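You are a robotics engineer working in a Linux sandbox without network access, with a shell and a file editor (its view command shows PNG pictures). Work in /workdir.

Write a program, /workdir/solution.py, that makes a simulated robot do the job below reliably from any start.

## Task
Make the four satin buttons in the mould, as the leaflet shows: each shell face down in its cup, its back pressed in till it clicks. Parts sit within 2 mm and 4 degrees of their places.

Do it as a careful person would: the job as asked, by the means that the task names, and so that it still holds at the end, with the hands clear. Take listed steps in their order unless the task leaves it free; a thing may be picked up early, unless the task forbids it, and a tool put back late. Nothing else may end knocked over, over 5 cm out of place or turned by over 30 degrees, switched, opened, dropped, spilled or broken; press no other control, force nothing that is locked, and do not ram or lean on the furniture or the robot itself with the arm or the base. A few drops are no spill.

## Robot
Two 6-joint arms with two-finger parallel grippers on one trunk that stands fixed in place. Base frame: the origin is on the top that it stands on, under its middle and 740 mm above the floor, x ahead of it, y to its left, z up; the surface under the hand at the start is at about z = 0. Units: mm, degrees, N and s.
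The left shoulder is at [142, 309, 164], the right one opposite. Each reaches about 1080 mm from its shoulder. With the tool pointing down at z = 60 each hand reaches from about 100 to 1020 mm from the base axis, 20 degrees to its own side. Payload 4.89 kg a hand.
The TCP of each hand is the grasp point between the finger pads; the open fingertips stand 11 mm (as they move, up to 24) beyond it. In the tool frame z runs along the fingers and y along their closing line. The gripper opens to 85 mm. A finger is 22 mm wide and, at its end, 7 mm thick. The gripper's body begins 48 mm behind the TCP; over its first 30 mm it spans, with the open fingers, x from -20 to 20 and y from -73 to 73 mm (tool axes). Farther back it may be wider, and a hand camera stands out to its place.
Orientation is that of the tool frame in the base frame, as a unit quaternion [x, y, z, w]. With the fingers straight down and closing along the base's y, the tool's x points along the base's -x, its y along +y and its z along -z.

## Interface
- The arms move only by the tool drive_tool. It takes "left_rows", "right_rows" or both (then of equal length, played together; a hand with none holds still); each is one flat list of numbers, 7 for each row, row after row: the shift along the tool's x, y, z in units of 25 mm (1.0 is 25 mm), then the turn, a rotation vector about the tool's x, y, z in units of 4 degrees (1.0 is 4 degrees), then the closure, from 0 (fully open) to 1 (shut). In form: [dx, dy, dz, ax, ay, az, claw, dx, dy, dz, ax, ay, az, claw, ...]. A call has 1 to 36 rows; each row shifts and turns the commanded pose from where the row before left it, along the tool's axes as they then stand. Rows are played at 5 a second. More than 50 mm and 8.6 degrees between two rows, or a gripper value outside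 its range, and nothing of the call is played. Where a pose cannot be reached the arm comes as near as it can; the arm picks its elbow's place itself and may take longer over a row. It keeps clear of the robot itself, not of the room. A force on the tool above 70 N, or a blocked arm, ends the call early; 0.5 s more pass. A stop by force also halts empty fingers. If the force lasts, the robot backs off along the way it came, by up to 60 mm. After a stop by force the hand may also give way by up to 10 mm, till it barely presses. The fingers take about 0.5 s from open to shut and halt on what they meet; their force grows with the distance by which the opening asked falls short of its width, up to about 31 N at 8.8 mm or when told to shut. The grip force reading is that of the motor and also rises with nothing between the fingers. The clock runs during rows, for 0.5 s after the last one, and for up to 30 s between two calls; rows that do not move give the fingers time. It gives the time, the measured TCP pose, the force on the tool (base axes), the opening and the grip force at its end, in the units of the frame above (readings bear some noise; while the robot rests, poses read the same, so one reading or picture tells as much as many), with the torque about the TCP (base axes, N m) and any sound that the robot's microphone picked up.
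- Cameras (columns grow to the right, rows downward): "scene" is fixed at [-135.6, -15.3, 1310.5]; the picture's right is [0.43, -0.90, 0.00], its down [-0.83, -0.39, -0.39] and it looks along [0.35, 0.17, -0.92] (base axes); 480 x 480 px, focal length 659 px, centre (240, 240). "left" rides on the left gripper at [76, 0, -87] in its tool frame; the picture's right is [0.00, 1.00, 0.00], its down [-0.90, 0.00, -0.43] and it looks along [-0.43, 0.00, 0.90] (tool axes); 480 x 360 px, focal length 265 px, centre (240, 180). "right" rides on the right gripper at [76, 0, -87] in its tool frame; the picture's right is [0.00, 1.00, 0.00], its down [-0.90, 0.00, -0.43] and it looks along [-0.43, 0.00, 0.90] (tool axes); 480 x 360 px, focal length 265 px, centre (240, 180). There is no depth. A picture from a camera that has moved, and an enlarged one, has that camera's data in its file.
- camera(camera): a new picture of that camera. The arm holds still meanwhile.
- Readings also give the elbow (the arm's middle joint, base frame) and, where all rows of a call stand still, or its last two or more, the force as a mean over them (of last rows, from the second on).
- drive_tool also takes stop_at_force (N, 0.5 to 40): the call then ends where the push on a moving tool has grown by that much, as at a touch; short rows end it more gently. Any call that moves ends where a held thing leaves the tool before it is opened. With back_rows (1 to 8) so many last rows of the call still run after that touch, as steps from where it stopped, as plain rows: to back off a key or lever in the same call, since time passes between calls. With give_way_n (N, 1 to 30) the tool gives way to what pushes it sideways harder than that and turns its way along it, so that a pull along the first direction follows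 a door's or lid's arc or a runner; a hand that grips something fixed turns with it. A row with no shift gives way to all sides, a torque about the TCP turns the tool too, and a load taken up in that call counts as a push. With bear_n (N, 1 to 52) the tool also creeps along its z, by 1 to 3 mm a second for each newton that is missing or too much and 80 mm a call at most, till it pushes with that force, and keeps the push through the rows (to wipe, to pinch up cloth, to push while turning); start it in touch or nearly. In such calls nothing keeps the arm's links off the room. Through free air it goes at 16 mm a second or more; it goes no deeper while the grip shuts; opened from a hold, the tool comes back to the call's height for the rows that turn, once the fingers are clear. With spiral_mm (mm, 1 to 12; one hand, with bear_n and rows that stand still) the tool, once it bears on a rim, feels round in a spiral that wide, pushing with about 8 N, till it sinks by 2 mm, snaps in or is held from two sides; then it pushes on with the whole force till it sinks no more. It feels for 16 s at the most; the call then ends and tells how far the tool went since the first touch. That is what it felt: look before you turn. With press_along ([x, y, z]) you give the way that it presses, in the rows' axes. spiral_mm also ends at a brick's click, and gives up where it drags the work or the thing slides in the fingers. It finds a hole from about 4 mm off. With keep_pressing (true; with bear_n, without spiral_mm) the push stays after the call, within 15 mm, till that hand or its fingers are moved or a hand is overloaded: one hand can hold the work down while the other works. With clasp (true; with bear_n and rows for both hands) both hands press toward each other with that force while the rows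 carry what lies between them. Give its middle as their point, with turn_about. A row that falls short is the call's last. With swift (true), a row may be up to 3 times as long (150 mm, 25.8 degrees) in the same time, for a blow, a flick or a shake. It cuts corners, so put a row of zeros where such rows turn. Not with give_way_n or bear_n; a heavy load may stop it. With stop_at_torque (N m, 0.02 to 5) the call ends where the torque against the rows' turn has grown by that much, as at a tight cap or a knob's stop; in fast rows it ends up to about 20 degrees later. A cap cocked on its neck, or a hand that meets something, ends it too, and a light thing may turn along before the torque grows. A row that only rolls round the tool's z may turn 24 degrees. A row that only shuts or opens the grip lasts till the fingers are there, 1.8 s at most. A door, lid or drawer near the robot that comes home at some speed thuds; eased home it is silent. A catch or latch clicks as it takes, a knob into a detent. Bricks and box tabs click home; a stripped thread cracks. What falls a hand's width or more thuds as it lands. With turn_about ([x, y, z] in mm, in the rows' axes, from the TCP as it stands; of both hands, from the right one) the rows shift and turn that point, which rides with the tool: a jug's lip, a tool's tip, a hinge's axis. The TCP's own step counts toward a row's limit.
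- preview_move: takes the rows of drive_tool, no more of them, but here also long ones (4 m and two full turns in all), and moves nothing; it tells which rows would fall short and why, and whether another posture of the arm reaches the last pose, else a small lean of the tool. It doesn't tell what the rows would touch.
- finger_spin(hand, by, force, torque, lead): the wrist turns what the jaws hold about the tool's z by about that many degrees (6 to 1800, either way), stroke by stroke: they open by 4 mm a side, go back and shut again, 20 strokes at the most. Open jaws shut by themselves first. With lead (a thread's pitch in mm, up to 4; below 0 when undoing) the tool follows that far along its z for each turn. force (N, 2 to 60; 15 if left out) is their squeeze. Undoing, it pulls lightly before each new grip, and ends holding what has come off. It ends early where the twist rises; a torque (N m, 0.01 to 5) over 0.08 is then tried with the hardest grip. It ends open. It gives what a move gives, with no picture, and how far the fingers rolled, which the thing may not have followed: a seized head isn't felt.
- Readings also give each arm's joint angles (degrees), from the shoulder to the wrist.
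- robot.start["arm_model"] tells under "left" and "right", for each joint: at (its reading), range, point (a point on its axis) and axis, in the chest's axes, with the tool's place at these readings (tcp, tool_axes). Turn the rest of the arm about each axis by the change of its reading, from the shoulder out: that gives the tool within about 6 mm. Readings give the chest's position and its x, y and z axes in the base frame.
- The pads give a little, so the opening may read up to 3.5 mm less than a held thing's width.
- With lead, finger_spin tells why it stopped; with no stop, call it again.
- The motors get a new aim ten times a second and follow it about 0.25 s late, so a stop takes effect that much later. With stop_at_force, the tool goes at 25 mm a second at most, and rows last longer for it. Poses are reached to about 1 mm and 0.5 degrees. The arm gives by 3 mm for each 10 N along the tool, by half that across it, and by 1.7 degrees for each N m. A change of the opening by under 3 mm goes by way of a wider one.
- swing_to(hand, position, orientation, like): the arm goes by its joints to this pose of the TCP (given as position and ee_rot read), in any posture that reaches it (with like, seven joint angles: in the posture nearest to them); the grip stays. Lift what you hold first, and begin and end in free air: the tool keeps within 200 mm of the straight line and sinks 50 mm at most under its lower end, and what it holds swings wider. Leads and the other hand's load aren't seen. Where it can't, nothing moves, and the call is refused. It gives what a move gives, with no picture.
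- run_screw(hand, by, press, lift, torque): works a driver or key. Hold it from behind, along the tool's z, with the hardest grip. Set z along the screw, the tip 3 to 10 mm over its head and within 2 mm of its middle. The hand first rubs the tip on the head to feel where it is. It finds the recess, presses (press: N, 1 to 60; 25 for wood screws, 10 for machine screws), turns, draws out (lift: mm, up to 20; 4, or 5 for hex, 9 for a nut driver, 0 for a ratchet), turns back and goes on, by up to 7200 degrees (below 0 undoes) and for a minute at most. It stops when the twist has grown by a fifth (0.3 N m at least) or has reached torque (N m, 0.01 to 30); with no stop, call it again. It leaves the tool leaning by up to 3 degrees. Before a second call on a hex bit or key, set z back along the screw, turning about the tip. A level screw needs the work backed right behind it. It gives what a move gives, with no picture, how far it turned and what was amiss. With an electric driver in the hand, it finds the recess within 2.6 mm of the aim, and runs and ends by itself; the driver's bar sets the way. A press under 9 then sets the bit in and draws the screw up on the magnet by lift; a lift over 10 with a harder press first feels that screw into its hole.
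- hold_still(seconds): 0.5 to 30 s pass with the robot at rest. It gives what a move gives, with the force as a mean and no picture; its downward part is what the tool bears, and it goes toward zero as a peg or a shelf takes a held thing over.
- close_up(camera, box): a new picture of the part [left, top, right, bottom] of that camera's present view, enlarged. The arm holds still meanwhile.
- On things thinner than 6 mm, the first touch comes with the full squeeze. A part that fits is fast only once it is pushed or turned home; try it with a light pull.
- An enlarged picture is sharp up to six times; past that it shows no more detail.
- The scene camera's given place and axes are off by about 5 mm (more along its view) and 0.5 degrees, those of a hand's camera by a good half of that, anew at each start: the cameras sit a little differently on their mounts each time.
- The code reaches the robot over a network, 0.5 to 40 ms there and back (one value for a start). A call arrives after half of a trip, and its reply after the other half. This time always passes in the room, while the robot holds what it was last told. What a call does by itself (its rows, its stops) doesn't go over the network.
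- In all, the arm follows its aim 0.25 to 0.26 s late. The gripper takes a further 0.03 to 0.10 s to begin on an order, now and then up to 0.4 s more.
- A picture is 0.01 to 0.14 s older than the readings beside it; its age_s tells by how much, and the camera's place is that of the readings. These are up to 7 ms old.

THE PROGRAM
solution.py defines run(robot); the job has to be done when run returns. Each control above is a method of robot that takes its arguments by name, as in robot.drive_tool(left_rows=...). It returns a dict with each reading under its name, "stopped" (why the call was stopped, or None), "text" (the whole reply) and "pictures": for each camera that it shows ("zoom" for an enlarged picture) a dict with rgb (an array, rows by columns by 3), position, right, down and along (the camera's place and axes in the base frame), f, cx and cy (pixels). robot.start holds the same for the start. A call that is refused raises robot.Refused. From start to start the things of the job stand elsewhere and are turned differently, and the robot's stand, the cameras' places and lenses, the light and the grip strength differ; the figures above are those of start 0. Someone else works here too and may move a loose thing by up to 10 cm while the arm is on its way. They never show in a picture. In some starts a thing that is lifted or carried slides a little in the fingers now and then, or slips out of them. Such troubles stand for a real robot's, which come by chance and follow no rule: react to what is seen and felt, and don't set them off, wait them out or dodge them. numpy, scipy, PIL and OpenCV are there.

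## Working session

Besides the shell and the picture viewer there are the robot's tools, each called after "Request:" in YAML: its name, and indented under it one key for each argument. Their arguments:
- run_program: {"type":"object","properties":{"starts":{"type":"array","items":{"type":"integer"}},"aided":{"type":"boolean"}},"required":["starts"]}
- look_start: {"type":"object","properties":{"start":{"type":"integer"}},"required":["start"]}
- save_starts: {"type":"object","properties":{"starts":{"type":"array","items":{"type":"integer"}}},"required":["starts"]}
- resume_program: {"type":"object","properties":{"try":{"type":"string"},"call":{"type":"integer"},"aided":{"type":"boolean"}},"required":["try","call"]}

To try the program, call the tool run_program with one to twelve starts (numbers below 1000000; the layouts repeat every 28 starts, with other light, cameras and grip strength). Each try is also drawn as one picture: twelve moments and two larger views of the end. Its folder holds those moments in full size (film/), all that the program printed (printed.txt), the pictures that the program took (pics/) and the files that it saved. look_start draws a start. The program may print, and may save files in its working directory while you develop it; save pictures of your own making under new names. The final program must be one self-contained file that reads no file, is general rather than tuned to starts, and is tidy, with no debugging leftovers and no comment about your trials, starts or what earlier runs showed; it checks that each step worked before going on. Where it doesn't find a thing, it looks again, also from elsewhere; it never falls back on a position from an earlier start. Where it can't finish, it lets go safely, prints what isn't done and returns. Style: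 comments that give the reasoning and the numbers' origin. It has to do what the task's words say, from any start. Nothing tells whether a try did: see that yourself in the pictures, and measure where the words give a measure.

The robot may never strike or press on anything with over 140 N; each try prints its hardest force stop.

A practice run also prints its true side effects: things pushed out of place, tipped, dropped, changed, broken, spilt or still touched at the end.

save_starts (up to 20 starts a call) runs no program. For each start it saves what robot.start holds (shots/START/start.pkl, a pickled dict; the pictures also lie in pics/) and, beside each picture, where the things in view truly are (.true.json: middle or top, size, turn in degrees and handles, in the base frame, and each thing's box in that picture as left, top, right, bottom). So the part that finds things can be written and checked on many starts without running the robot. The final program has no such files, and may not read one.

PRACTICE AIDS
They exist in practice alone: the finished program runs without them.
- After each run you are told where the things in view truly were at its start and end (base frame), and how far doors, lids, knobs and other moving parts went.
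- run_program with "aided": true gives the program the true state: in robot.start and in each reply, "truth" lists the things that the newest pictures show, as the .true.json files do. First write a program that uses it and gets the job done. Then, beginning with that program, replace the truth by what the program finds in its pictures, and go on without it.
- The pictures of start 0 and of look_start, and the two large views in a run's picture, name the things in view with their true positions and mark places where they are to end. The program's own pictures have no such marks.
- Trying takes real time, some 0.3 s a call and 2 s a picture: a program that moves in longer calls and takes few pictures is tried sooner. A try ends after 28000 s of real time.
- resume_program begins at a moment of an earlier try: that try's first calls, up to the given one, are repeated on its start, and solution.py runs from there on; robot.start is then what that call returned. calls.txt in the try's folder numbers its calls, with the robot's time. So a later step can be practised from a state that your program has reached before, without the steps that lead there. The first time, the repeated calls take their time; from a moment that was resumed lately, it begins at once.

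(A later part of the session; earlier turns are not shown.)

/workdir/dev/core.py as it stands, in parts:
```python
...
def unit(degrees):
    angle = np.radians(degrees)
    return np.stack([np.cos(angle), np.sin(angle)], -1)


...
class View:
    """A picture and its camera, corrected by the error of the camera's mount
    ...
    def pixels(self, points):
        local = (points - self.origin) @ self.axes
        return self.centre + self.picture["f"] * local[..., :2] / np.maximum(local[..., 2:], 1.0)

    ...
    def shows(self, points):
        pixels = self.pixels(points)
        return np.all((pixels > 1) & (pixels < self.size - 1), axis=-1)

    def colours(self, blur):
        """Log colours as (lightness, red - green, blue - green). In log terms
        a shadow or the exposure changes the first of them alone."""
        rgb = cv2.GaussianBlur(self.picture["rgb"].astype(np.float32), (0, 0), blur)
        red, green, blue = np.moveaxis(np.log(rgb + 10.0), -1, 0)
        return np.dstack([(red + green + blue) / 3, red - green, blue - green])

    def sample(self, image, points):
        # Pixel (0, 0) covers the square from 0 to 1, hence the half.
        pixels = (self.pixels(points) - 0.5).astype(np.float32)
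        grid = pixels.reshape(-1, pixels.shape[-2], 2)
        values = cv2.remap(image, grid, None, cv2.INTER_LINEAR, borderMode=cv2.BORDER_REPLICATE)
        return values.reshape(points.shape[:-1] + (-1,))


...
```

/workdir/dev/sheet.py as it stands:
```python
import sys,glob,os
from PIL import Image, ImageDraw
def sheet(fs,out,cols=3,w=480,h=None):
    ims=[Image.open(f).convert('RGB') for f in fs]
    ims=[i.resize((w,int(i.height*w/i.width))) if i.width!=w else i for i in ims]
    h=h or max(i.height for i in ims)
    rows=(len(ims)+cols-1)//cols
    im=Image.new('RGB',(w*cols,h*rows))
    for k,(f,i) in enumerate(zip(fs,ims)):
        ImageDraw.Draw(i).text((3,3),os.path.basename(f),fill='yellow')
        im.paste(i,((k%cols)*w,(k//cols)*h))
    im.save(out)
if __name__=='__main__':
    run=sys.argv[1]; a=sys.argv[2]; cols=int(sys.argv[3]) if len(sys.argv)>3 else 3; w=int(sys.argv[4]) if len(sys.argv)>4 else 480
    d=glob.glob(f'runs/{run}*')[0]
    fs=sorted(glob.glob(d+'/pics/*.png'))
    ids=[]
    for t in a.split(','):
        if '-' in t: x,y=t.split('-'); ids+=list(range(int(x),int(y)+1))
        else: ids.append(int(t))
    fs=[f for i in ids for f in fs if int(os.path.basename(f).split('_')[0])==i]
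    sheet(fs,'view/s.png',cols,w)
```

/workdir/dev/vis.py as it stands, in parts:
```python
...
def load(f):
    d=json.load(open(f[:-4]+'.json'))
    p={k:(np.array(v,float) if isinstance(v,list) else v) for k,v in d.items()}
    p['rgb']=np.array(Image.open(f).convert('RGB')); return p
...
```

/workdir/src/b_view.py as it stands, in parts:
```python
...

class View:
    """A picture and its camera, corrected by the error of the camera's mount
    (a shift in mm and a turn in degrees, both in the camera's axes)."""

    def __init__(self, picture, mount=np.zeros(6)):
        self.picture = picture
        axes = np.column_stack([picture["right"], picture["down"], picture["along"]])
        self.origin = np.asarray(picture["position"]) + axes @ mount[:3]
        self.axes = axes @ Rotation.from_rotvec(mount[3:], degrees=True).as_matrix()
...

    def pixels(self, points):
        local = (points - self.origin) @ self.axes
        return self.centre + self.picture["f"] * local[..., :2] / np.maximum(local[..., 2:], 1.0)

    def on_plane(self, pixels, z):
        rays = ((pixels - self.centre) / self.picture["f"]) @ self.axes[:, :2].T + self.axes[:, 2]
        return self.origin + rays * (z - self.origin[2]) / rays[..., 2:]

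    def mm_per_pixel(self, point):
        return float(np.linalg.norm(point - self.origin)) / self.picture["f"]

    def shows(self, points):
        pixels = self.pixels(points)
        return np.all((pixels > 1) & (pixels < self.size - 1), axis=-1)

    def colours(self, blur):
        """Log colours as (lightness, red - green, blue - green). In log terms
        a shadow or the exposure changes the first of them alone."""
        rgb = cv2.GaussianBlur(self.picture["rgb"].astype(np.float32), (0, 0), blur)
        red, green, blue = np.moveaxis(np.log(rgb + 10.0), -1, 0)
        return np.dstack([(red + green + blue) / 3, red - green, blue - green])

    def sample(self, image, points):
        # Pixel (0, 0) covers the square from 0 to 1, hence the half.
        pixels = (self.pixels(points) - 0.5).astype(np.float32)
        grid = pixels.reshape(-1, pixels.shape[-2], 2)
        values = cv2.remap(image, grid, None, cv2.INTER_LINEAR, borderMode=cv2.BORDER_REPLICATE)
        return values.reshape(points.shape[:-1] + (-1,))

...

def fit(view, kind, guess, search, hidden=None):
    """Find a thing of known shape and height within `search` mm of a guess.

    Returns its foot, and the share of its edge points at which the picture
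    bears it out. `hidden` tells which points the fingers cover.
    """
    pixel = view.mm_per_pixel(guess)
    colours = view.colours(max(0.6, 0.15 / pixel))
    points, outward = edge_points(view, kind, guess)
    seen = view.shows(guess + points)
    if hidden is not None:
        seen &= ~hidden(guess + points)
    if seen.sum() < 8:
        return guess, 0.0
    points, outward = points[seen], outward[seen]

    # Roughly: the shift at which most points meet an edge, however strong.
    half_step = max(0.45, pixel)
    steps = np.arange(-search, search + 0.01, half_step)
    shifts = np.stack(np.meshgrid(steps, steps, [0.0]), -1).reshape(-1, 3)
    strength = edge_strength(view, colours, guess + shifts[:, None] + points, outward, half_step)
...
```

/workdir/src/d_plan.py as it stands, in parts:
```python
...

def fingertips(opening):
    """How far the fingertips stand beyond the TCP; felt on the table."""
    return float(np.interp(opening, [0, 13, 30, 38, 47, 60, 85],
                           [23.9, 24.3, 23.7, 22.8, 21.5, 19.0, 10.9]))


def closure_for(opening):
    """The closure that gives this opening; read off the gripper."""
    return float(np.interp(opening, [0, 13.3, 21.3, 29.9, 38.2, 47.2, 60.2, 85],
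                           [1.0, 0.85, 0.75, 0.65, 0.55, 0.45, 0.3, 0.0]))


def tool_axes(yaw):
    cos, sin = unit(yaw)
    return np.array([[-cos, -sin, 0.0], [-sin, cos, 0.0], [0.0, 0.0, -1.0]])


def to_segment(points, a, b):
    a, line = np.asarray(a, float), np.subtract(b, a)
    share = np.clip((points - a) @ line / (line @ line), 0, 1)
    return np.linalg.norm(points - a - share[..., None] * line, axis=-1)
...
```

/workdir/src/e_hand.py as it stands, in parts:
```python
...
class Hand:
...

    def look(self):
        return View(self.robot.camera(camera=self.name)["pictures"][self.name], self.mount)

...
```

Request:
run_program:
  starts: [56,57,58,59,60,61,62,63,64,65,66,67]
  aided: true

```text
start 56: the program ran to its end; ended at 16 s after 10 calls; force stops 0; side effects: none; picture: runs/011_start56/film.png
truly, at the start (base frame, mm): large satin button shell middle [95.0, 177.0, 6.0], turned -109.0 degrees; large satin button shell middle [163.0, 323.0, 6.0], turned 40.0 degrees; small satin button shell middle [225.0, -16.0, 6.0], turned -20.0 degrees; small satin button shell middle [366.0, 242.0, 6.0], turned -96.0 degrees; large button back middle [161.0, 54.0, 7.0], turned -24.0 degrees; large button back middle [354.0, 349.0, 7.0], turned -138.0 degrees; small button back middle [228.0, 164.0, 7.0], turned -77.0 degrees; small button back middle [237.0, 39.0, 7.0], turned -41.0 degrees; leaflet middle [522.0, 208.0, 133.0], turned -93.0 degrees; white ostrich plume middle [378.0, 672.0, 6.0], turned 177.0 degrees; black ostrich plume middle [448.0, 672.0, 6.0], turned -178.0 degrees; black ostrich plume middle [526.0, 672.0, 6.0], turned 179.0 degrees; gold cuff button middle [595.0, 635.0, 6.0], turned 90.0 degrees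; flap template middle [300.0, -195.0, 11.0], turned -178.0 degrees
truly, at the end (base frame, mm): large satin button shell middle [95.0, 177.0, 6.0], turned -109.0 degrees; large satin button shell middle [163.0, 323.0, 6.0], turned 40.0 degrees; small satin button shell middle [225.0, -16.0, 6.0], turned -20.0 degrees; small satin button shell middle [366.0, 242.0, 6.0], turned -96.0 degrees; large button back middle [161.0, 54.0, 7.0], turned -24.0 degrees; large button back middle [354.0, 349.0, 7.0], turned -138.0 degrees; small button back middle [228.0, 164.0, 7.0], turned -77.0 degrees; small button back middle [237.0, 39.0, 7.0], turned -41.0 degrees; leaflet middle [522.0, 208.0, 133.0], turned -93.0 degrees
['stopped', 'text', 'time_s', 'left_position', 'left_ee_rot', 'left_wrist_force', 'left_moment', 'left_grip_width', 'left_grasp_force', 'left_joint angles', 'left_elbow', 'right_position', 'right_ee_rot', 'right_wrist_force', 'right_moment', 'right_grip_width', 'right_grasp_force', 'right_joint angles', 'right_elbow', "right joints allow a turn about the tool's z of", 'chest position', 'chest axes', 'truth', 'pictures']

start 57: the program ran to its end; ended at 16 s after 10 calls; force stops 0; side effects: none; picture: runs/011_start57/film.png
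truly, at the start (base frame, mm): large satin button shell middle [220.0, 292.0, 6.0], turned 165.0 degrees; large satin button shell middle [148.0, 165.0, 6.0], turned -71.0 degrees; small satin button shell middle [393.0, 445.0, 6.0], turned 39.0 degrees; small satin button shell middle [195.0, 61.0, 6.0], turned -66.0 degrees; large button back middle [215.0, -50.0, 7.0], turned -76.0 degrees; large button back middle [399.0, 108.0, 7.0], turned 125.0 degrees; small button back middle [347.0, -42.0, 7.0], turned -129.0 degrees; small button back middle [342.0, -108.0, 7.0], turned -151.0 degrees; leaflet middle [544.0, 67.0, 133.0], turned -92.0 degrees; black ostrich plume middle [448.0, 672.0, 6.0], turned -178.0 degrees; white ostrich plume middle [378.0, 672.0, 6.0], turned 177.0 degrees; black ostrich plume middle [526.0, 672.0, 6.0], turned 179.0 degrees; gold cuff button middle [595.0, 635.0, 6.0], turned 90.0 degrees; flap template middle [300.0, -195.0, 11.0], turned -178.0 degrees; cloth weight middle [480.0, -315.0, 15.0], turned 90.0 degrees; collar template middle [315.0, -300.0, 11.0], turned 2.0 degrees
truly, at the end (base frame, mm): large satin button shell middle [220.0, 292.0, 6.0], turned 165.0 degrees; large satin button shell middle [148.0, 165.0, 6.0], turned -71.0 degrees; small satin button shell middle [393.0, 445.0, 6.0], turned 39.0 degrees; small satin button shell middle [195.0, 61.0, 6.0], turned -66.0 degrees; large button back middle [399.0, 108.0, 7.0], turned 125.0 degrees
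['stopped', 'text', 'time_s', 'left_position', 'left_ee_rot', 'left_wrist_force', 'left_moment', 'left_grip_width', 'left_grasp_force', 'left_joint angles', 'left_elbow', 'right_position', 'right_ee_rot', 'right_wrist_force', 'right_moment', 'right_grip_width', 'right_grasp_force', 'right_joint angles', 'right_elbow', "right joints allow a turn about the tool's z of", 'chest position', 'chest axes', 'truth', 'pictures']

start 58: the program ran to its end; ended at 20 s after 11 calls; force stops 0; side effects: none; picture: runs/011_start58/film.png
truly, at the start (base frame, mm): large satin button shell middle [180.0, 139.0, 6.0], turned 28.0 degrees; large satin button shell middle [386.0, -130.0, 6.0], turned 169.0 degrees; small satin button shell middle [371.0, 70.0, 6.0], turned -4.0 degrees; small satin button shell middle [406.0, 358.0, 6.0], turned 36.0 degrees; large button back middle [326.0, -140.0, 7.0], turned -159.0 degrees; large button back middle [375.0, 3.0, 7.0], turned 162.0 degrees; small button back middle [100.0, -9.0, 7.0], turned 85.0 degrees; small button back middle [302.0, 245.0, 7.0], turned -62.0 degrees; leaflet middle [547.0, 106.0, 133.0], turned -93.0 degrees; gold cuff button middle [595.0, 585.0, 6.0], turned 90.0 degrees; cloth weight middle [480.0, -365.0, 15.0], turned 90.0 degrees; black ostrich plume middle [526.0, 622.0, 6.0], turned 179.0 degrees; flap template middle [300.0, -245.0, 11.0], turned -178.0 degrees; cloth weight middle [480.0, -440.0, 15.0], turned 90.0 degrees; collar template middle [315.0, -350.0, 11.0], turned 2.0 degrees
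truly, at the end (base frame, mm): large satin button shell middle [180.0, 139.0, 6.0], turned 28.0 degrees; small satin button shell middle [371.0, 70.0, 6.0], turned -4.0 degrees; small satin button shell middle [406.0, 358.0, 6.0], turned 36.0 degrees; large button back middle [375.0, 3.0, 7.0], turned 162.0 degrees; small button back middle [302.0, 245.0, 7.0], turned -62.0 degrees; leaflet middle [547.0, 106.0, 133.0], turned -93.0 degrees; white ostrich plume middle [378.0, 622.0, 6.0], turned 177.0 degrees
['stopped', 'text', 'time_s', 'left_position', 'left_ee_rot', 'left_wrist_force', 'left_moment', 'left_grip_width', 'left_grasp_force', 'left_joint angles', 'left_elbow', 'right_position', 'right_ee_rot', 'right_wrist_force', 'right_moment', 'right_grip_width', 'right_grasp_force', 'right_joint angles', 'right_elbow', "right joints allow a turn about the tool's z of", 'chest position', 'chest axes', 'truth', 'pictures']

start 59: the program ran to its end; ended at 16 s after 10 calls; force stops 0; side effects: none; picture: runs/011_start59/film.png
truly, at the start (base frame, mm): large satin button shell middle [146.0, 91.0, 6.0], turned -70.0 degrees; large satin button shell middle [229.0, -108.0, 6.0], turned 34.0 degrees; small satin button shell middle [247.0, 196.0, 6.0], turned 39.0 degrees; small satin button shell middle [102.0, -8.0, 6.0], turned -84.0 degrees; large button back middle [436.0, -182.0, 7.0], turned 5.0 degrees; large button back middle [376.0, 39.0, 7.0], turned -136.0 degrees; small button back middle [388.0, -103.0, 7.0], turned 134.0 degrees; small button back middle [275.0, 284.0, 7.0], turned -175.0 degrees; leaflet middle [562.0, 135.0, 133.0], turned -79.0 degrees; cloth weight middle [480.0, -365.0, 15.0], turned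 90.0 degrees; flap template middle [300.0, -245.0, 11.0], turned -178.0 degrees; black ostrich plume middle [526.0, 622.0, 6.0], turned 179.0 degrees
truly, at the end (base frame, mm): large satin button shell middle [146.0, 91.0, 6.0], turned -70.0 degrees; large satin button shell middle [229.0, -108.0, 6.0], turned 34.0 degrees; small satin button shell middle [247.0, 196.0, 6.0], turned 39.0 degrees; small satin button shell middle [102.0, -8.0, 6.0], turned -84.0 degrees; large button back middle [436.0, -182.0, 7.0], turned 5.0 degrees; large button back middle [376.0, 39.0, 7.0], turned -136.0 degrees; small button back middle [388.0, -103.0, 7.0], turned 134.0 degrees; small button back middle [275.0, 284.0, 7.0], turned -175.0 degrees; leaflet middle [562.0, 135.0, 133.0], turned -79.0 degrees; white ostrich plume middle [378.0, 622.0, 6.0], turned 177.0 degrees
['stopped', 'text', 'time_s', 'left_position', 'left_ee_rot', 'left_wrist_force', 'left_moment', 'left_grip_width', 'left_grasp_force', 'left_joint angles', 'left_elbow', 'right_position', 'right_ee_rot', 'right_wrist_force', 'right_moment', 'right_grip_width', 'right_grasp_force', 'right_joint angles', 'right_elbow', "right joints allow a turn about the tool's z of", 'chest position', 'chest axes', 'truth', 'pictures']

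start 60: the program ran to its end; ended at 17 s after 10 calls; force stops 0; side effects: none; picture: runs/011_start60/film.png
truly, at the start (base frame, mm): large satin button shell middle [256.0, 276.0, 6.0], turned 40.0 degrees; large satin button shell middle [119.0, 146.0, 6.0], turned 164.0 degrees; small satin button shell middle [71.0, 211.0, 6.0], turned -121.0 degrees; small satin button shell middle [265.0, -138.0, 6.0], turned -159.0 degrees; large button back middle [126.0, 21.0, 7.0], turned 88.0 degrees; large button back middle [389.0, 294.0, 7.0], turned -58.0 degrees; small button back middle [393.0, -106.0, 7.0], turned 173.0 degrees; small button back middle [226.0, -59.0, 7.0], turned 130.0 degrees; leaflet middle [545.0, -21.0, 133.0], turned -90.0 degrees; gold cuff button middle [595.0, 585.0, 6.0], turned 90.0 degrees; black ostrich plume middle [526.0, 622.0, 6.0], turned 179.0 degrees; black ostrich plume middle [448.0, 622.0, 6.0], turned -178.0 degrees; leaflet middle [691.0, 880.0, 149.0], turned -90.0 degrees
truly, at the end (base frame, mm): large satin button shell middle [256.0, 276.0, 6.0], turned 40.0 degrees; large satin button shell middle [119.0, 146.0, 6.0], turned 164.0 degrees; small satin button shell middle [71.0, 211.0, 6.0], turned -121.0 degrees; large button back middle [126.0, 21.0, 7.0], turned 88.0 degrees; large button back middle [389.0, 294.0, 7.0], turned -58.0 degrees; white ostrich plume middle [378.0, 622.0, 6.0], turned 177.0 degrees
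['stopped', 'text', 'time_s', 'left_position', 'left_ee_rot', 'left_wrist_force', 'left_moment', 'left_grip_width', 'left_grasp_force', 'left_joint angles', 'left_elbow', 'right_position', 'right_ee_rot', 'right_wrist_force', 'right_moment', 'right_grip_width', 'right_grasp_force', 'right_joint angles', 'right_elbow', "right joints allow a turn about the tool's z of", 'chest position', 'chest axes', 'truth', 'pictures']

start 61: the program ran to its end; ended at 16 s after 10 calls; force stops 0; side effects: none; picture: runs/011_start61/film.png
truly, at the start (base frame, mm): large satin button shell middle [386.0, 76.0, 6.0], turned 55.0 degrees; large satin button shell middle [141.0, -76.0, 6.0], turned 47.0 degrees; small satin button shell middle [474.0, 282.0, 6.0], turned 142.0 degrees; small satin button shell middle [417.0, 234.0, 6.0], turned 36.0 degrees; large button back middle [223.0, 116.0, 7.0], turned 11.0 degrees; large button back middle [236.0, 218.0, 7.0], turned -152.0 degrees; small button back middle [208.0, -22.0, 7.0], turned 117.0 degrees; small button back middle [340.0, 285.0, 7.0], turned 96.0 degrees; leaflet middle [534.0, -29.0, 133.0], turned -88.0 degrees; black ostrich plume middle [448.0, 622.0, 6.0], turned -178.0 degrees; white ostrich plume middle [378.0, 622.0, 6.0], turned 177.0 degrees; black ostrich plume middle [526.0, 622.0, 6.0], turned 179.0 degrees; gold cuff button middle [595.0, 585.0, 6.0], turned 90.0 degrees; cloth weight middle [480.0, -365.0, 15.0], turned 90.0 degrees; flap template middle [300.0, -245.0, 11.0], turned -178.0 degrees
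truly, at the end (base frame, mm): large satin button shell middle [386.0, 76.0, 6.0], turned 55.0 degrees; small satin button shell middle [474.0, 282.0, 6.0], turned 142.0 degrees; small satin button shell middle [417.0, 234.0, 6.0], turned 36.0 degrees; large button back middle [223.0, 116.0, 7.0], turned 11.0 degrees; large button back middle [236.0, 218.0, 7.0], turned -152.0 degrees; small button back middle [208.0, -22.0, 7.0], turned 117.0 degrees; small button back middle [340.0, 285.0, 7.0], turned 96.0 degrees; white ostrich plume middle [378.0, 622.0, 6.0], turned 177.0 degrees
['stopped', 'text', 'time_s', 'left_position', 'left_ee_rot', 'left_wrist_force', 'left_moment', 'left_grip_width', 'left_grasp_force', 'left_joint angles', 'left_elbow', 'right_position', 'right_ee_rot', 'right_wrist_force', 'right_moment', 'right_grip_width', 'right_grasp_force', 'right_joint angles', 'right_elbow', "right joints allow a turn about the tool's z of", 'chest position', 'chest axes', 'truth', 'pictures']

start 62: the program ran to its end; ended at 15 s after 10 calls; force stops 0; side effects: none; picture: runs/011_start62/film.png
truly, at the start (base frame, mm): large satin button shell middle [222.0, 195.0, 6.0], turned -69.0 degrees; large satin button shell middle [199.0, 67.0, 6.0], turned 59.0 degrees; small satin button shell middle [238.0, 302.0, 6.0], turned 84.0 degrees; small satin button shell middle [380.0, 214.0, 6.0], turned 164.0 degrees; large button back middle [242.0, -62.0, 7.0], turned -44.0 degrees; large button back middle [348.0, 268.0, 7.0], turned -101.0 degrees; small button back middle [103.0, -31.0, 7.0], turned -93.0 degrees; small button back middle [347.0, -103.0, 7.0], turned -142.0 degrees; leaflet middle [534.0, 30.0, 133.0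], turned -84.0 degrees; black ostrich plume middle [526.0, 622.0, 6.0], turned 179.0 degrees; black ostrich plume middle [448.0, 622.0, 6.0], turned -178.0 degrees; gold cuff button middle [595.0, 585.0, 6.0], turned 90.0 degrees; white ostrich plume middle [378.0, 622.0, 6.0], turned 177.0 degrees; leaflet middle [691.0, 880.0, 149.0], turned -90.0 degrees; cloth weight middle [480.0, -365.0, 15.0], turned 90.0 degrees
truly, at the end (base frame, mm): large satin button shell middle [222.0, 195.0, 6.0], turned -69.0 degrees; large satin button shell middle [199.0, 67.0, 6.0], turned 59.0 degrees; small satin button shell middle [238.0, 302.0, 6.0], turned 84.0 degrees; small satin button shell middle [380.0, 214.0, 6.0], turned 164.0 degrees; large button back middle [348.0, 268.0, 7.0], turned -101.0 degrees; white ostrich plume middle [378.0, 622.0, 6.0], turned 177.0 degrees
['stopped', 'text', 'time_s', 'left_position', 'left_ee_rot', 'left_wrist_force', 'left_moment', 'left_grip_width', 'left_grasp_force', 'left_joint angles', 'left_elbow', 'right_position', 'right_ee_rot', 'right_wrist_force', 'right_moment', 'right_grip_width', 'right_grasp_force', 'right_joint angles', 'right_elbow', "right joints allow a turn about the tool's z of", 'chest position', 'chest axes', 'truth', 'pictures']

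start 63: the program ran to its end; ended at 14 s after 10 calls; force stops 0; side effects: none; picture: runs/011_start63/film.png
truly, at the start (base frame, mm): large satin button shell middle [166.0, 150.0, 6.0], turned 42.0 degrees; large satin button shell middle [259.0, 394.0, 6.0], turned -175.0 degrees; small satin button shell middle [352.0, 320.0, 6.0], turned -73.0 degrees; small satin button shell middle [372.0, -52.0, 6.0], turned 135.0 degrees; large button back middle [206.0, 70.0, 7.0], turned 93.0 degrees; large button back middle [215.0, 217.0, 7.0], turned 77.0 degrees; small button back middle [209.0, -5.0, 7.0], turned 166.0 degrees; small button back middle [291.0, -90.0, 7.0], turned 138.0 degrees; leaflet middle [536.0, 142.0, 133.0], turned -91.0 degrees; black ostrich plume middle [448.0, 672.0, 6.0], turned -178.0 degrees; black ostrich plume middle [526.0, 672.0, 6.0], turned 179.0 degrees; gold cuff button middle [595.0, 635.0, 6.0], turned 90.0 degrees; white ostrich plume middle [378.0, 672.0, 6.0], turned 177.0 degrees; flap template middle [300.0, -195.0, 11.0], turned -178.0 degrees
truly, at the end (base frame, mm): large satin button shell middle [259.0, 394.0, 6.0], turned -175.0 degrees; small satin button shell middle [352.0, 320.0, 6.0], turned -73.0 degrees; small satin button shell middle [372.0, -52.0, 6.0], turned 135.0 degrees; large button back middle [206.0, 70.0, 7.0], turned 93.0 degrees; large button back middle [215.0, 217.0, 7.0], turned 77.0 degrees; small button back middle [209.0, -5.0, 7.0], turned 166.0 degrees; small button back middle [291.0, -90.0, 7.0], turned 138.0 degrees; leaflet middle [536.0, 142.0, 133.0], turned -91.0 degrees
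['stopped', 'text', 'time_s', 'left_position', 'left_ee_rot', 'left_wrist_force', 'left_moment', 'left_grip_width', 'left_grasp_force', 'left_joint angles', 'left_elbow', 'right_position', 'right_ee_rot', 'right_wrist_force', 'right_moment', 'right_grip_width', 'right_grasp_force', 'right_joint angles', 'right_elbow', "right joints allow a turn about the tool's z of", 'chest position', 'chest axes', 'truth', 'pictures']

start 64: the program ran to its end; ended at 16 s after 10 calls; force stops 0; side effects: none; picture: runs/011_start64/film.png
truly, at the start (base frame, mm): large satin button shell middle [204.0, 459.0, 6.0], turned -146.0 degrees; large satin button shell middle [378.0, 280.0, 6.0], turned -31.0 degrees; small satin button shell middle [279.0, 426.0, 6.0], turned 152.0 degrees; small satin button shell middle [309.0, -5.0, 6.0], turned -102.0 degrees; large button back middle [233.0, 221.0, 7.0], turned 126.0 degrees; large button back middle [396.0, 69.0, 7.0], turned 92.0 degrees; small button back middle [391.0, 148.0, 7.0], turned -2.0 degrees; small button back middle [343.0, 446.0, 7.0], turned -37.0 degrees; leaflet middle [552.0, 87.0, 133.0], turned -97.0 degrees; white ostrich plume middle [378.0, 722.0, 6.0], turned 177.0 degrees; black ostrich plume middle [448.0, 722.0, 6.0], turned -178.0 degrees; black ostrich plume middle [526.0, 722.0, 6.0], turned 179.0 degrees; gold cuff button middle [595.0, 685.0, 6.0], turned 90.0 degrees; flap template middle [300.0, -145.0, 11.0], turned -178.0 degrees; cloth weight middle [480.0, -265.0, 15.0], turned 90.0 degrees
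truly, at the end (base frame, mm): large satin button shell middle [204.0, 459.0, 6.0], turned -146.0 degrees; large satin button shell middle [378.0, 280.0, 6.0], turned -31.0 degrees; small satin button shell middle [279.0, 426.0, 6.0], turned 152.0 degrees; large button back middle [233.0, 221.0, 7.0], turned 126.0 degrees; large button back middle [396.0, 69.0, 7.0], turned 92.0 degrees; small button back middle [391.0, 148.0, 7.0], turned -2.0 degrees; small button back middle [343.0, 446.0, 7.0], turned -37.0 degrees; leaflet middle [552.0, 87.0, 133.0], turned -97.0 degrees
['stopped', 'text', 'time_s', 'left_position', 'left_ee_rot', 'left_wrist_force', 'left_moment', 'left_grip_width', 'left_grasp_force', 'left_joint angles', 'left_elbow', 'right_position', 'right_ee_rot', 'right_wrist_force', 'right_moment', 'right_grip_width', 'right_grasp_force', 'right_joint angles', 'right_elbow', "right joints allow a turn about the tool's z of", 'chest position', 'chest axes', 'truth', 'pictures']

start 65: the program ran to its end; ended at 17 s after 10 calls; force stops 0; side effects: none; picture: runs/011_start65/film.png
truly, at the start (base frame, mm): large satin button shell middle [248.0, 378.0, 6.0], turned -57.0 degrees; large satin button shell middle [308.0, -111.0, 6.0], turned -25.0 degrees; small satin button shell middle [198.0, 125.0, 6.0], turned -66.0 degrees; small satin button shell middle [370.0, 197.0, 6.0], turned 74.0 degrees; large button back middle [145.0, 29.0, 7.0], turned -173.0 degrees; large button back middle [213.0, 0.0, 7.0], turned 117.0 degrees; small button back middle [391.0, -8.0, 7.0], turned 77.0 degrees; small button back middle [258.0, 262.0, 7.0], turned -87.0 degrees; leaflet middle [534.0, 195.0, 133.0], turned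 -92.0 degrees; black ostrich plume middle [448.0, 622.0, 6.0], turned -178.0 degrees; gold cuff button middle [595.0, 585.0, 6.0], turned 90.0 degrees; black ostrich plume middle [526.0, 622.0, 6.0], turned 179.0 degrees; white ostrich plume middle [378.0, 622.0, 6.0], turned 177.0 degrees
truly, at the end (base frame, mm): large satin button shell middle [248.0, 378.0, 6.0], turned -57.0 degrees; small satin button shell middle [198.0, 125.0, 6.0], turned -66.0 degrees; small satin button shell middle [370.0, 197.0, 6.0], turned 74.0 degrees; large button back middle [145.0, 29.0, 7.0], turned -173.0 degrees; large button back middle [213.0, 0.0, 7.0], turned 117.0 degrees; small button back middle [391.0, -8.0, 7.0], turned 77.0 degrees; small button back middle [258.0, 262.0, 7.0], turned -87.0 degrees; leaflet middle [534.0, 195.0, 133.0], turned -92.0 degrees; white ostrich plume middle [378.0, 622.0, 6.0], turned 177.0 degrees
['stopped', 'text', 'time_s', 'left_position', 'left_ee_rot', 'left_wrist_force', 'left_moment', 'left_grip_width', 'left_grasp_force', 'left_joint angles', 'left_elbow', 'right_position', 'right_ee_rot', 'right_wrist_force', 'right_moment', 'right_grip_width', 'right_grasp_force', 'right_joint angles', 'right_elbow', "right joints allow a turn about the tool's z of", 'chest position', 'chest axes', 'truth', 'pictures']

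start 66: the program ran to its end; ended at 15 s after 10 calls; force stops 0; side effects: none; picture: runs/011_start66/film.png
truly, at the start (base frame, mm): large satin button shell middle [150.0, 310.0, 6.0], turned 17.0 degrees; large satin button shell middle [399.0, 223.0, 6.0], turned -165.0 degrees; small satin button shell middle [382.0, 394.0, 6.0], turned -104.0 degrees; large button back middle [180.0, 94.0, 7.0], turned -131.0 degrees; large button back middle [254.0, -22.0, 7.0], turned 135.0 degrees; small button back middle [234.0, 128.0, 7.0], turned 33.0 degrees; small button back middle [263.0, 326.0, 7.0], turned -31.0 degrees; leaflet middle [555.0, 123.0, 133.0], turned -91.0 degrees; white ostrich plume middle [378.0, 672.0, 6.0], turned 177.0 degrees; black ostrich plume middle [448.0, 672.0, 6.0], turned -178.0 degrees; black ostrich plume middle [526.0, 672.0, 6.0], turned 179.0 degrees; flap template middle [300.0, -195.0, 11.0], turned -178.0 degrees; gold cuff button middle [595.0, 635.0, 6.0], turned 90.0 degrees; collar template middle [315.0, -300.0, 11.0], turned 2.0 degrees
truly, at the end (base frame, mm): large satin button shell middle [150.0, 310.0, 6.0], turned 17.0 degrees; large satin button shell middle [399.0, 223.0, 6.0], turned -165.0 degrees; small satin button shell middle [382.0, 394.0, 6.0], turned -104.0 degrees; small satin button shell middle [207.0, 400.0, 6.0], turned 119.0 degrees; large button back middle [180.0, 94.0, 7.0], turned -131.0 degrees; large button back middle [254.0, -22.0, 7.0], turned 135.0 degrees; small button back middle [234.0, 128.0, 7.0], turned 33.0 degrees; small button back middle [263.0, 326.0, 7.0], turned -31.0 degrees; leaflet middle [555.0, 123.0, 133.0], turned -91.0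 degrees
['stopped', 'text', 'time_s', 'left_position', 'left_ee_rot', 'left_wrist_force', 'left_moment', 'left_grip_width', 'left_grasp_force', 'left_joint angles', 'left_elbow', 'right_position', 'right_ee_rot', 'right_wrist_force', 'right_moment', 'right_grip_width', 'right_grasp_force', 'right_joint angles', 'right_elbow', "right joints allow a turn about the tool's z of", 'chest position', 'chest axes', 'truth', 'pictures']

start 67: the program ran to its end; ended at 17 s after 10 calls; force stops 0; side effects: none; picture: runs/011_start67/film.png
truly, at the start (base frame, mm): large satin button shell middle [297.0, -106.0, 6.0], turned -168.0 degrees; large satin button shell middle [405.0, 81.0, 6.0], turned 78.0 degrees; small satin button shell middle [93.0, 167.0, 6.0], turned -32.0 degrees; small satin button shell middle [404.0, -107.0, 6.0], turned -91.0 degrees; large button back middle [200.0, 58.0, 7.0], turned 78.0 degrees; small button back middle [86.0, -51.0, 7.0], turned -77.0 degrees; small button back middle [368.0, 185.0, 7.0], turned 99.0 degrees; leaflet middle [553.0, 117.0, 133.0], turned -94.0 degrees; gold cuff button middle [595.0, 585.0, 6.0], turned 90.0 degrees; cloth weight middle [480.0, -365.0, 15.0], turned 90.0 degrees; black ostrich plume middle [526.0, 622.0, 6.0], turned 179.0 degrees; flap template middle [300.0, -245.0, 11.0], turned -178.0 degrees; black ostrich plume middle [448.0, 622.0, 6.0], turned -178.0 degrees; cloth weight middle [480.0, -440.0, 15.0], turned 90.0 degrees; collar template middle [315.0, -350.0, 11.0], turned 2.0 degrees
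truly, at the end (base frame, mm): large satin button shell middle [297.0, -106.0, 6.0], turned -168.0 degrees; large satin button shell middle [405.0, 81.0, 6.0], turned 78.0 degrees; small satin button shell middle [93.0, 167.0, 6.0], turned -32.0 degrees; small satin button shell middle [404.0, -107.0, 6.0], turned -91.0 degrees; large button back middle [200.0, 58.0, 7.0], turned 78.0 degrees; large button back middle [323.0, 319.0, 7.0], turned 174.0 degrees; small button back middle [86.0, -51.0, 7.0], turned -77.0 degrees; small button back middle [368.0, 185.0, 7.0], turned 99.0 degrees; leaflet middle [553.0, 117.0, 133.0], turned -94.0 degrees; white ostrich plume middle [378.0, 622.0, 6.0], turned 177.0 degrees
['stopped', 'text', 'time_s', 'left_position', 'left_ee_rot', 'left_wrist_force', 'left_moment', 'left_grip_width', 'left_grasp_force', 'left_joint angles', 'left_elbow', 'right_position', 'right_ee_rot', 'right_wrist_force', 'right_moment', 'right_grip_width', 'right_grasp_force', 'right_joint angles', 'right_elbow', "right joints allow a turn about the tool's z of", 'chest position', 'chest axes', 'truth', 'pictures']
```

```bash
cd /workdir; ls runs/011_start56 runs/011_start56/pics; python3 - <<'E'
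import sys; sys.path.insert(0,'dev')
from sheet import sheet
import glob
fs=[]
for s in (56,59,61,64):
    fs+=sorted(glob.glob(f'runs/011_start{s}/pics/*_right.png'))[1:]
sheet(fs,'view/s.png',3,480)
E
```

```text
runs/011_start56:
calls.txt
film
film.png
pics
printed.txt
solution.py

runs/011_start56/pics:
000_left.json
000_left.png
000_right.json
000_right.png
000_scene.json
000_scene.png
007_right.json
007_right.png
010_right.json
010_right.png
012_right.json
012_right.png
```

View /workdir/view/s.png

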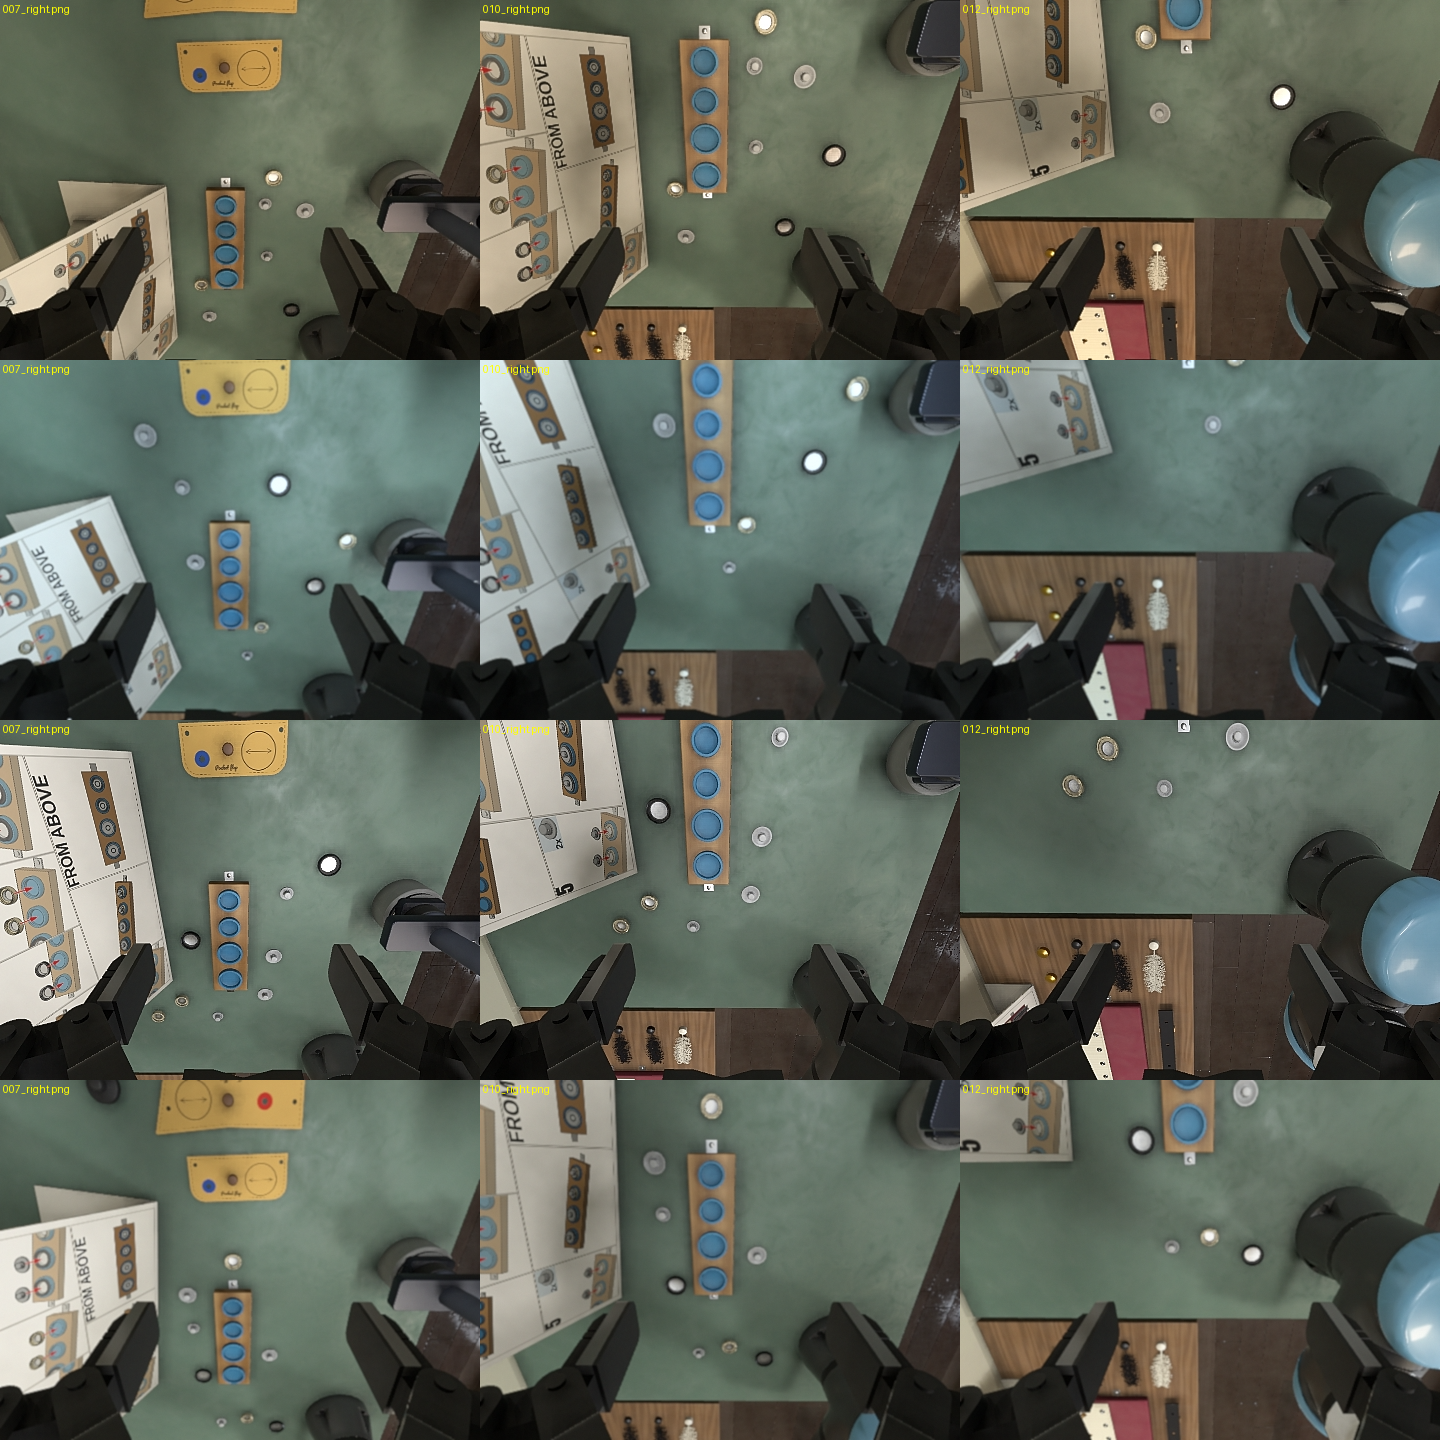

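```bash
cd /workdir; cat > dev/common.py <<'E'
import sys,glob,json,pickle,os
sys.path.insert(0,'/workdir/dev')
import numpy as np
from vis import load
def build(parts,name='/workdir/dev/core.py'):
    open(name,'w').write(''.join(open(f).read() for f in parts))
def truth(s):
    out={}
    for t in (s%28,s%28+28):
        for f in glob.glob(f'/workdir/shots/{t}/pics/*.true.json'):
            d=json.load(open(f))
            for e in (d if isinstance(d,list) else d.get('things',[])):
                out[(e['name'],tuple(e['middle']) if 'middle' in e else None)]=e
    return list(out.values())
E
python3 - <<'E'
import json
print(open('/workdir/shots/0/pics/000_scene.true.json').read()[:700])
import sys; sys.path.insert(0,'/workdir/dev')
from common import *
import solution as S
for s in range(56,68):
    fs=sorted(glob.glob(f'/workdir/runs/011_start{s}/pics/*_right.png'))[1:]
    tr=truth(s); lf=[e for e in tr if e['name']=='leaflet' and e['middle'][1]<500 and abs(e['middle'][1])<400][0]
    v=S.View(load(fs[1])); c=v.colours(0.7)
    g=np.stack(np.meshgrid(np.arange(100,400,10.),np.arange(-100,400,10.),[0.]),-1).reshape(1,-1,3)
    ok=v.shows(g)[0]
    m=np.median(v.sample(c,g)[0][ok],0)
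    hd=lf['turn']+90 if 'turn' in lf else None
    fr=np.array(lf['middle'][:2])-85*S.unit(hd)
    P=np.array([[*(fr+t*S.unit(hd+90)),8] for t in np.linspace(-190,190,30)])[None]
    ok=v.shows(P)[0]&(v.pixels(P)[0][:,1]<220)
    pc=v.sample(c,P)[0][ok]
    print(s,m.round(2),(np.percentile(pc,[10,50,90],axis=0)-m).round(2).T.tolist())
E
```

```text
{"time_s": 0.0, "things": [{"name": "large satin button shell", "centre": [95.0, 177.0, 6.0], "size": [38.0, 38.0, 11.0], "yaw": -109.0, "tilt": 0, "foot_top_z": [0.0, 11.0], "box": [199, 345, 218, 364]}, {"name": "small satin button shell", "centre": [225.0, -16.0, 6.0], "size": [29.0, 29.0, 11.0], "yaw": -20.0, "tilt": 0, "foot_top_z": [0.0, 11.0], "box": [315, 331, 330, 345]}, {"name": "small satin button shell", "centre": [366.0, 242.0, 6.0], "size": [29.0, 29.0, 11.0], "yaw": -96.0, "tilt": 0, "foot_top_z": [0.0, 11.0], "box": [231, 223, 244, 237]}, {"name": "large button back", "centre": [161.0, 54.0, 7.0], "size": [33.0, 33.0, 14.0], "yaw": -24.0, "tilt": 0, "foot_top_z": [0.0, 14.0],Traceback (most recent call last):
  File "<stdin>", line 8, in <module>
KeyError: 'middle'
```

```bash
cd /workdir; cat > dev/common.py <<'E'
import sys,glob,json,pickle,os,re
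sys.path.insert(0,'/workdir/dev'); sys.path.insert(0,'/workdir')
import numpy as np
from vis import load
def truth(s):
    out={}
    for t in (s%28,s%28+28):
        for f in glob.glob(f'/workdir/shots/{t}/pics/*.true.json'):
            for e in json.load(open(f))['things']:
                if 'centre' in e: out[(e['name'],tuple(e['centre']))]=e
    return list(out.values())
def leaflet_truth(s):
    return [e for e in truth(s) if e['name']=='leaflet' and abs(e['centre'][1])<400 and e['size'][2]<280][0]
KN={'large satin button shell':'large shell','small satin button shell':'small shell','large button back':'large back','small button back':'small back'}
def parts_truth(s):
    return [(KN[e['name']],np.array(e['centre'][:2])) for e in truth(s) if e['name'] in KN]
E
python3 - <<'E'
import sys; sys.path.insert(0,'/workdir/dev')
from common import *
import solution as S
print([len(parts_truth(s)) for s in range(28)])
for s in range(56,68):
    fs=sorted(glob.glob(f'/workdir/runs/011_start{s}/pics/*_right.png'))[1:]
    lf=leaflet_truth(s)
    v=S.View(load(fs[1])); c=v.colours(0.7)
    g=np.stack(np.meshgrid(np.arange(100,400,10.),np.arange(-100,400,10.),[0.]),-1).reshape(1,-1,3)
    ok=v.shows(g)[0]
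    m=np.median(v.sample(c,g)[0][ok],0)
    hd=lf['yaw']+90
    fr=np.array(lf['centre'][:2])-85*S.unit(hd)
    P=np.array([[*(fr+t*S.unit(hd+90)),8] for t in np.linspace(-190,190,30)])[None]
    ok=v.shows(P)[0]&(v.pixels(P)[0][:,1]<220)
    pc=v.sample(c,P)[0][ok]
    print(s,m.round(2),(np.percentile(pc,[10,50,90],axis=0)-m).round(2).T.tolist(), (np.percentile(v.sample(c,g)[0][v.shows(g)[0]],[15,85],axis=0)-m).round(2).T.tolist())
E
```

```text
[8, 8, 8, 8, 8, 8, 8, 8, 8, 8, 8, 8, 8, 8, 7, 8, 8, 6, 7, 8, 8, 8, 8, 8, 7, 7, 8, 8]
56 [ 4.72 -0.07 -0.19] [[0.37, 0.41, 0.48], [0.14, 0.15, 0.15], [0.03, 0.04, 0.05]] [[-0.17, 0.12], [-0.02, 0.1], [-0.02, 0.02]]
57 [ 4.77 -0.12 -0.07] [[-0.16, 0.28, 0.5], [0.15, 0.15, 0.21], [-0.06, 0.03, 0.04]] [[-0.15, 0.15], [-0.01, 0.03], [-0.02, 0.02]]
58 [ 4.67 -0.1  -0.13] [[0.11, 0.3, 0.49], [0.14, 0.15, 0.17], [0.02, 0.04, 0.06]] [[-0.16, 0.16], [-0.02, 0.02], [-0.02, 0.02]]
59 [ 4.81 -0.21 -0.05] [[-0.04, 0.23, 0.52], [0.14, 0.15, 0.23], [-0.07, 0.03, 0.05]] [[-0.16, 0.15], [-0.02, 0.03], [-0.02, 0.02]]
60 [ 4.64 -0.06 -0.16] [[-0.19, 0.35, 0.51], [0.15, 0.15, 0.23], [-0.08, 0.04, 0.05]] [[-0.16, 0.12], [-0.01, 0.03], [-0.02, 0.02]]
61 [ 4.81 -0.12 -0.1 ] [[-0.22, 0.41, 0.51], [0.15, 0.15, 0.25], [-0.1, 0.04, 0.05]] [[-0.15, 0.13], [-0.02, 0.02], [-0.02, 0.02]]
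62 [ 4.63 -0.13 -0.14] [[-0.18, 0.42, 0.55], [0.14, 0.15, 0.22], [-0.07, 0.03, 0.05]] [[-0.16, 0.14], [-0.02, 0.03], [-0.02, 0.02]]
63 [ 4.66 -0.08 -0.17] [[0.07, 0.43, 0.52], [0.15, 0.15, 0.25], [-0.09, 0.06, 0.06]] [[-0.16, 0.1], [-0.01, 0.06], [-0.02, 0.02]]
64 [ 4.69 -0.13 -0.12] [[-0.09, 0.32, 0.46], [0.15, 0.15, 0.25], [-0.1, 0.04, 0.05]] [[-0.15, 0.12], [-0.01, 0.03], [-0.03, 0.03]]
65 [ 4.57 -0.05 -0.14] [[0.27, 0.42, 0.53], [0.14, 0.15, 0.15], [0.03, 0.04, 0.05]] [[-0.16, 0.12], [-0.01, 0.04], [-0.02, 0.02]]
66 [ 4.73 -0.14 -0.09] [[-0.05, 0.34, 0.48], [0.15, 0.15, 0.22], [-0.06, 0.04, 0.05]] [[-0.17, 0.1], [-0.01, 0.05], [-0.02, 0.02]]
67 [ 4.71 -0.11 -0.12] [[0.08, 0.3, 0.51], [0.14, 0.15, 0.17], [0.01, 0.03, 0.05]] [[-0.17, 0.12], [-0.01, 0.02], [-0.02, 0.02]]
```

```bash
cd /workdir; python3 - <<'E'
import re
b=open('src/b_view.py').read()
old=b[b.index('class View:'):b.index('    def pixels(self')]
new='''def fingertips(opening):
    """How far the fingertips stand beyond the TCP; felt on the table."""
    return float(np.interp(opening, [0, 13, 30, 38, 47, 60, 85],
                           [23.9, 24.3, 23.7, 22.8, 21.5, 19.0, 10.9]))


class View:
    """A picture from a hand's camera, corrected by the error of the camera's
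    mount (a shift in mm and a turn in degrees, both in the camera's axes).
    `gripper` is the TCP, the tool's axes and the opening at that moment."""

    def __init__(self, picture, gripper, mount):
        self.picture, self.gripper = picture, gripper
        axes = np.column_stack([picture["right"], picture["down"], picture["along"]])
        self.origin = np.asarray(picture["position"]) + axes @ mount[:3]
        self.axes = axes @ Rotation.from_rotvec(mount[3:], degrees=True).as_matrix()
        self.centre = np.array([picture["cx"], picture["cy"]])
        self.size = np.array(picture["rgb"].shape[1::-1])

'''
b=b.replace(old,new)
old=b[b.index('    def shows(self'):b.index('    def colours(self')]
new='''    def shows(self, points):
        """Which points lie in the picture and not behind the fingers."""
        pixels = self.pixels(points)
        shown = np.all((pixels > 1) & (pixels < self.size - 1), axis=-1)
        tcp, axes, opening = self.gripper
        eye, points = (self.origin - tcp) @ axes, (points - tcp) @ axes
        # Follow each ray through slices of the fingers, from their tips back.
        # The pad is 22 by 7 mm; farther back the links spread to both sides.
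        for back in (-1, 2, 5, 8, 12, 16, 20, 25, 30, 36, 43, 50, 58):
            share = (fingertips(opening) - back - eye[2]) / np.maximum(points[..., 2] - eye[2], 1.0)
            x, y = (np.abs(eye[k] + share * (points[..., k] - eye[k])) for k in (0, 1))
            shown &= ~((share < 1) & (x < 13 + np.clip(back - 30, 0, 8))
                       & (y > opening / 2 - 1.5 - max(back - 36, 0))
                       & (y < opening / 2 + 10 + 0.8 * max(back - 5, 0)))
        return shown

'''
b=b.replace(old,new)
b=b.replace('''def fit(view, kind, guess, search, hidden=None):''','def fit(view, kind, guess, search):')
b=b.replace('''    bears it out. `hidden` tells which points the fingers cover.
''','''    bears it out.
''')
b=b.replace('''    if hidden is not None:
        seen &= ~hidden(guess + points)
''','')
open('src/b_view.py','w').write(b)
d=open('src/d_plan.py').read()
d=d.replace(d[d.index('def fingertips('):d.index('def closure_for(')],'')
open('src/d_plan.py','w').write(d)
e=open('src/e_hand.py').read()
e=e[:e.index('    def look(self):')]+'''    def view(self, picture):
        return View(picture, (self.position, self.axes, self.width), self.mount)

    def look(self):
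        self.reading = self.robot.camera(camera=self.name)
        return self.view(self.reading["pictures"][self.name])

    def outlook(self):
        """The geometry of the camera's present view, without a new picture."""
        position, axes = self.first_pose
        turn = self.axes @ axes.T
        picture = {**self.first_picture,
                   **{key: turn @ self.first_picture[key] for key in ("right", "down", "along")}}
        picture["position"] = self.position + turn @ (self.first_picture["position"] - position)
        return self.view(picture)

    def look_at(self, point, radius):
        """A close-up of so many mm round a point; six times is the sharpest."""
        view = self.outlook()
        half = np.clip(radius / view.mm_per_pixel(point), 30, 179) * np.array([4 / 3, 1])
        middle = np.clip(view.pixels(point), half, view.size - half)
        box = [int(value) for value in np.concatenate([middle - half, middle + half])]
        self.reading = self.robot.close_up(camera=self.name, box=box)
        return self.view(self.reading["pictures"]["zoom"])


'''
open('src/e_hand.py','w').write(e)
E
cat >> dev/common.py <<'E'
import importlib, cv2
def core(parts='abcde'):
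    src=''.join(open(f).read() for p in parts for f in sorted(glob.glob(f'/workdir/src/{p}_*.py')))
    open('/workdir/dev/core.py','w').write(src)
    import core as C
    return C
def mkview(C,f,width=85.,mount=np.zeros(6)):
    p=load(f) if isinstance(f,str) else f
    A=np.column_stack([p['right'],p['down'],p['along']])
    N=np.column_stack([[0,1,0],[-.9027,0,-.4302],[-.4302,0,.9027]])
    R=A@N.T
    return C.View(p,(p['position']-R@[76,0,-86.5],R,width),mount)
E
python3 - <<'E'
import sys; sys.path.insert(0,'/workdir/dev')
from common import *
C=core('abde')
ims=[]
for f,w,z in [('runs/011_start56/pics/007_right.png',85,0),('runs/009_start6/pics/057_right.png',38,0),('runs/009_start6/pics/066_zoom.png',38,30),('runs/009_start6/pics/123_zoom.png',11.5,37),('runs/009_start6/pics/147_zoom.png',25,25),('runs/009_start6/pics/094_zoom.png',28.8,33)]:
    v=mkview(C,f,w)
    uv=np.stack(np.meshgrid(np.arange(480)+.5,np.arange(360)+.5),-1)
    m=v.shows(v.on_plane(uv,z))
    im=v.picture['rgb'].copy(); im[~m]=im[~m]//2+np.uint8([100,0,0]); ims.append(im)
from PIL import Image
Image.fromarray(np.vstack([np.hstack(ims[:3]),np.hstack(ims[3:])])).save('view/s.png')
E
```

```text
(no output)
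```

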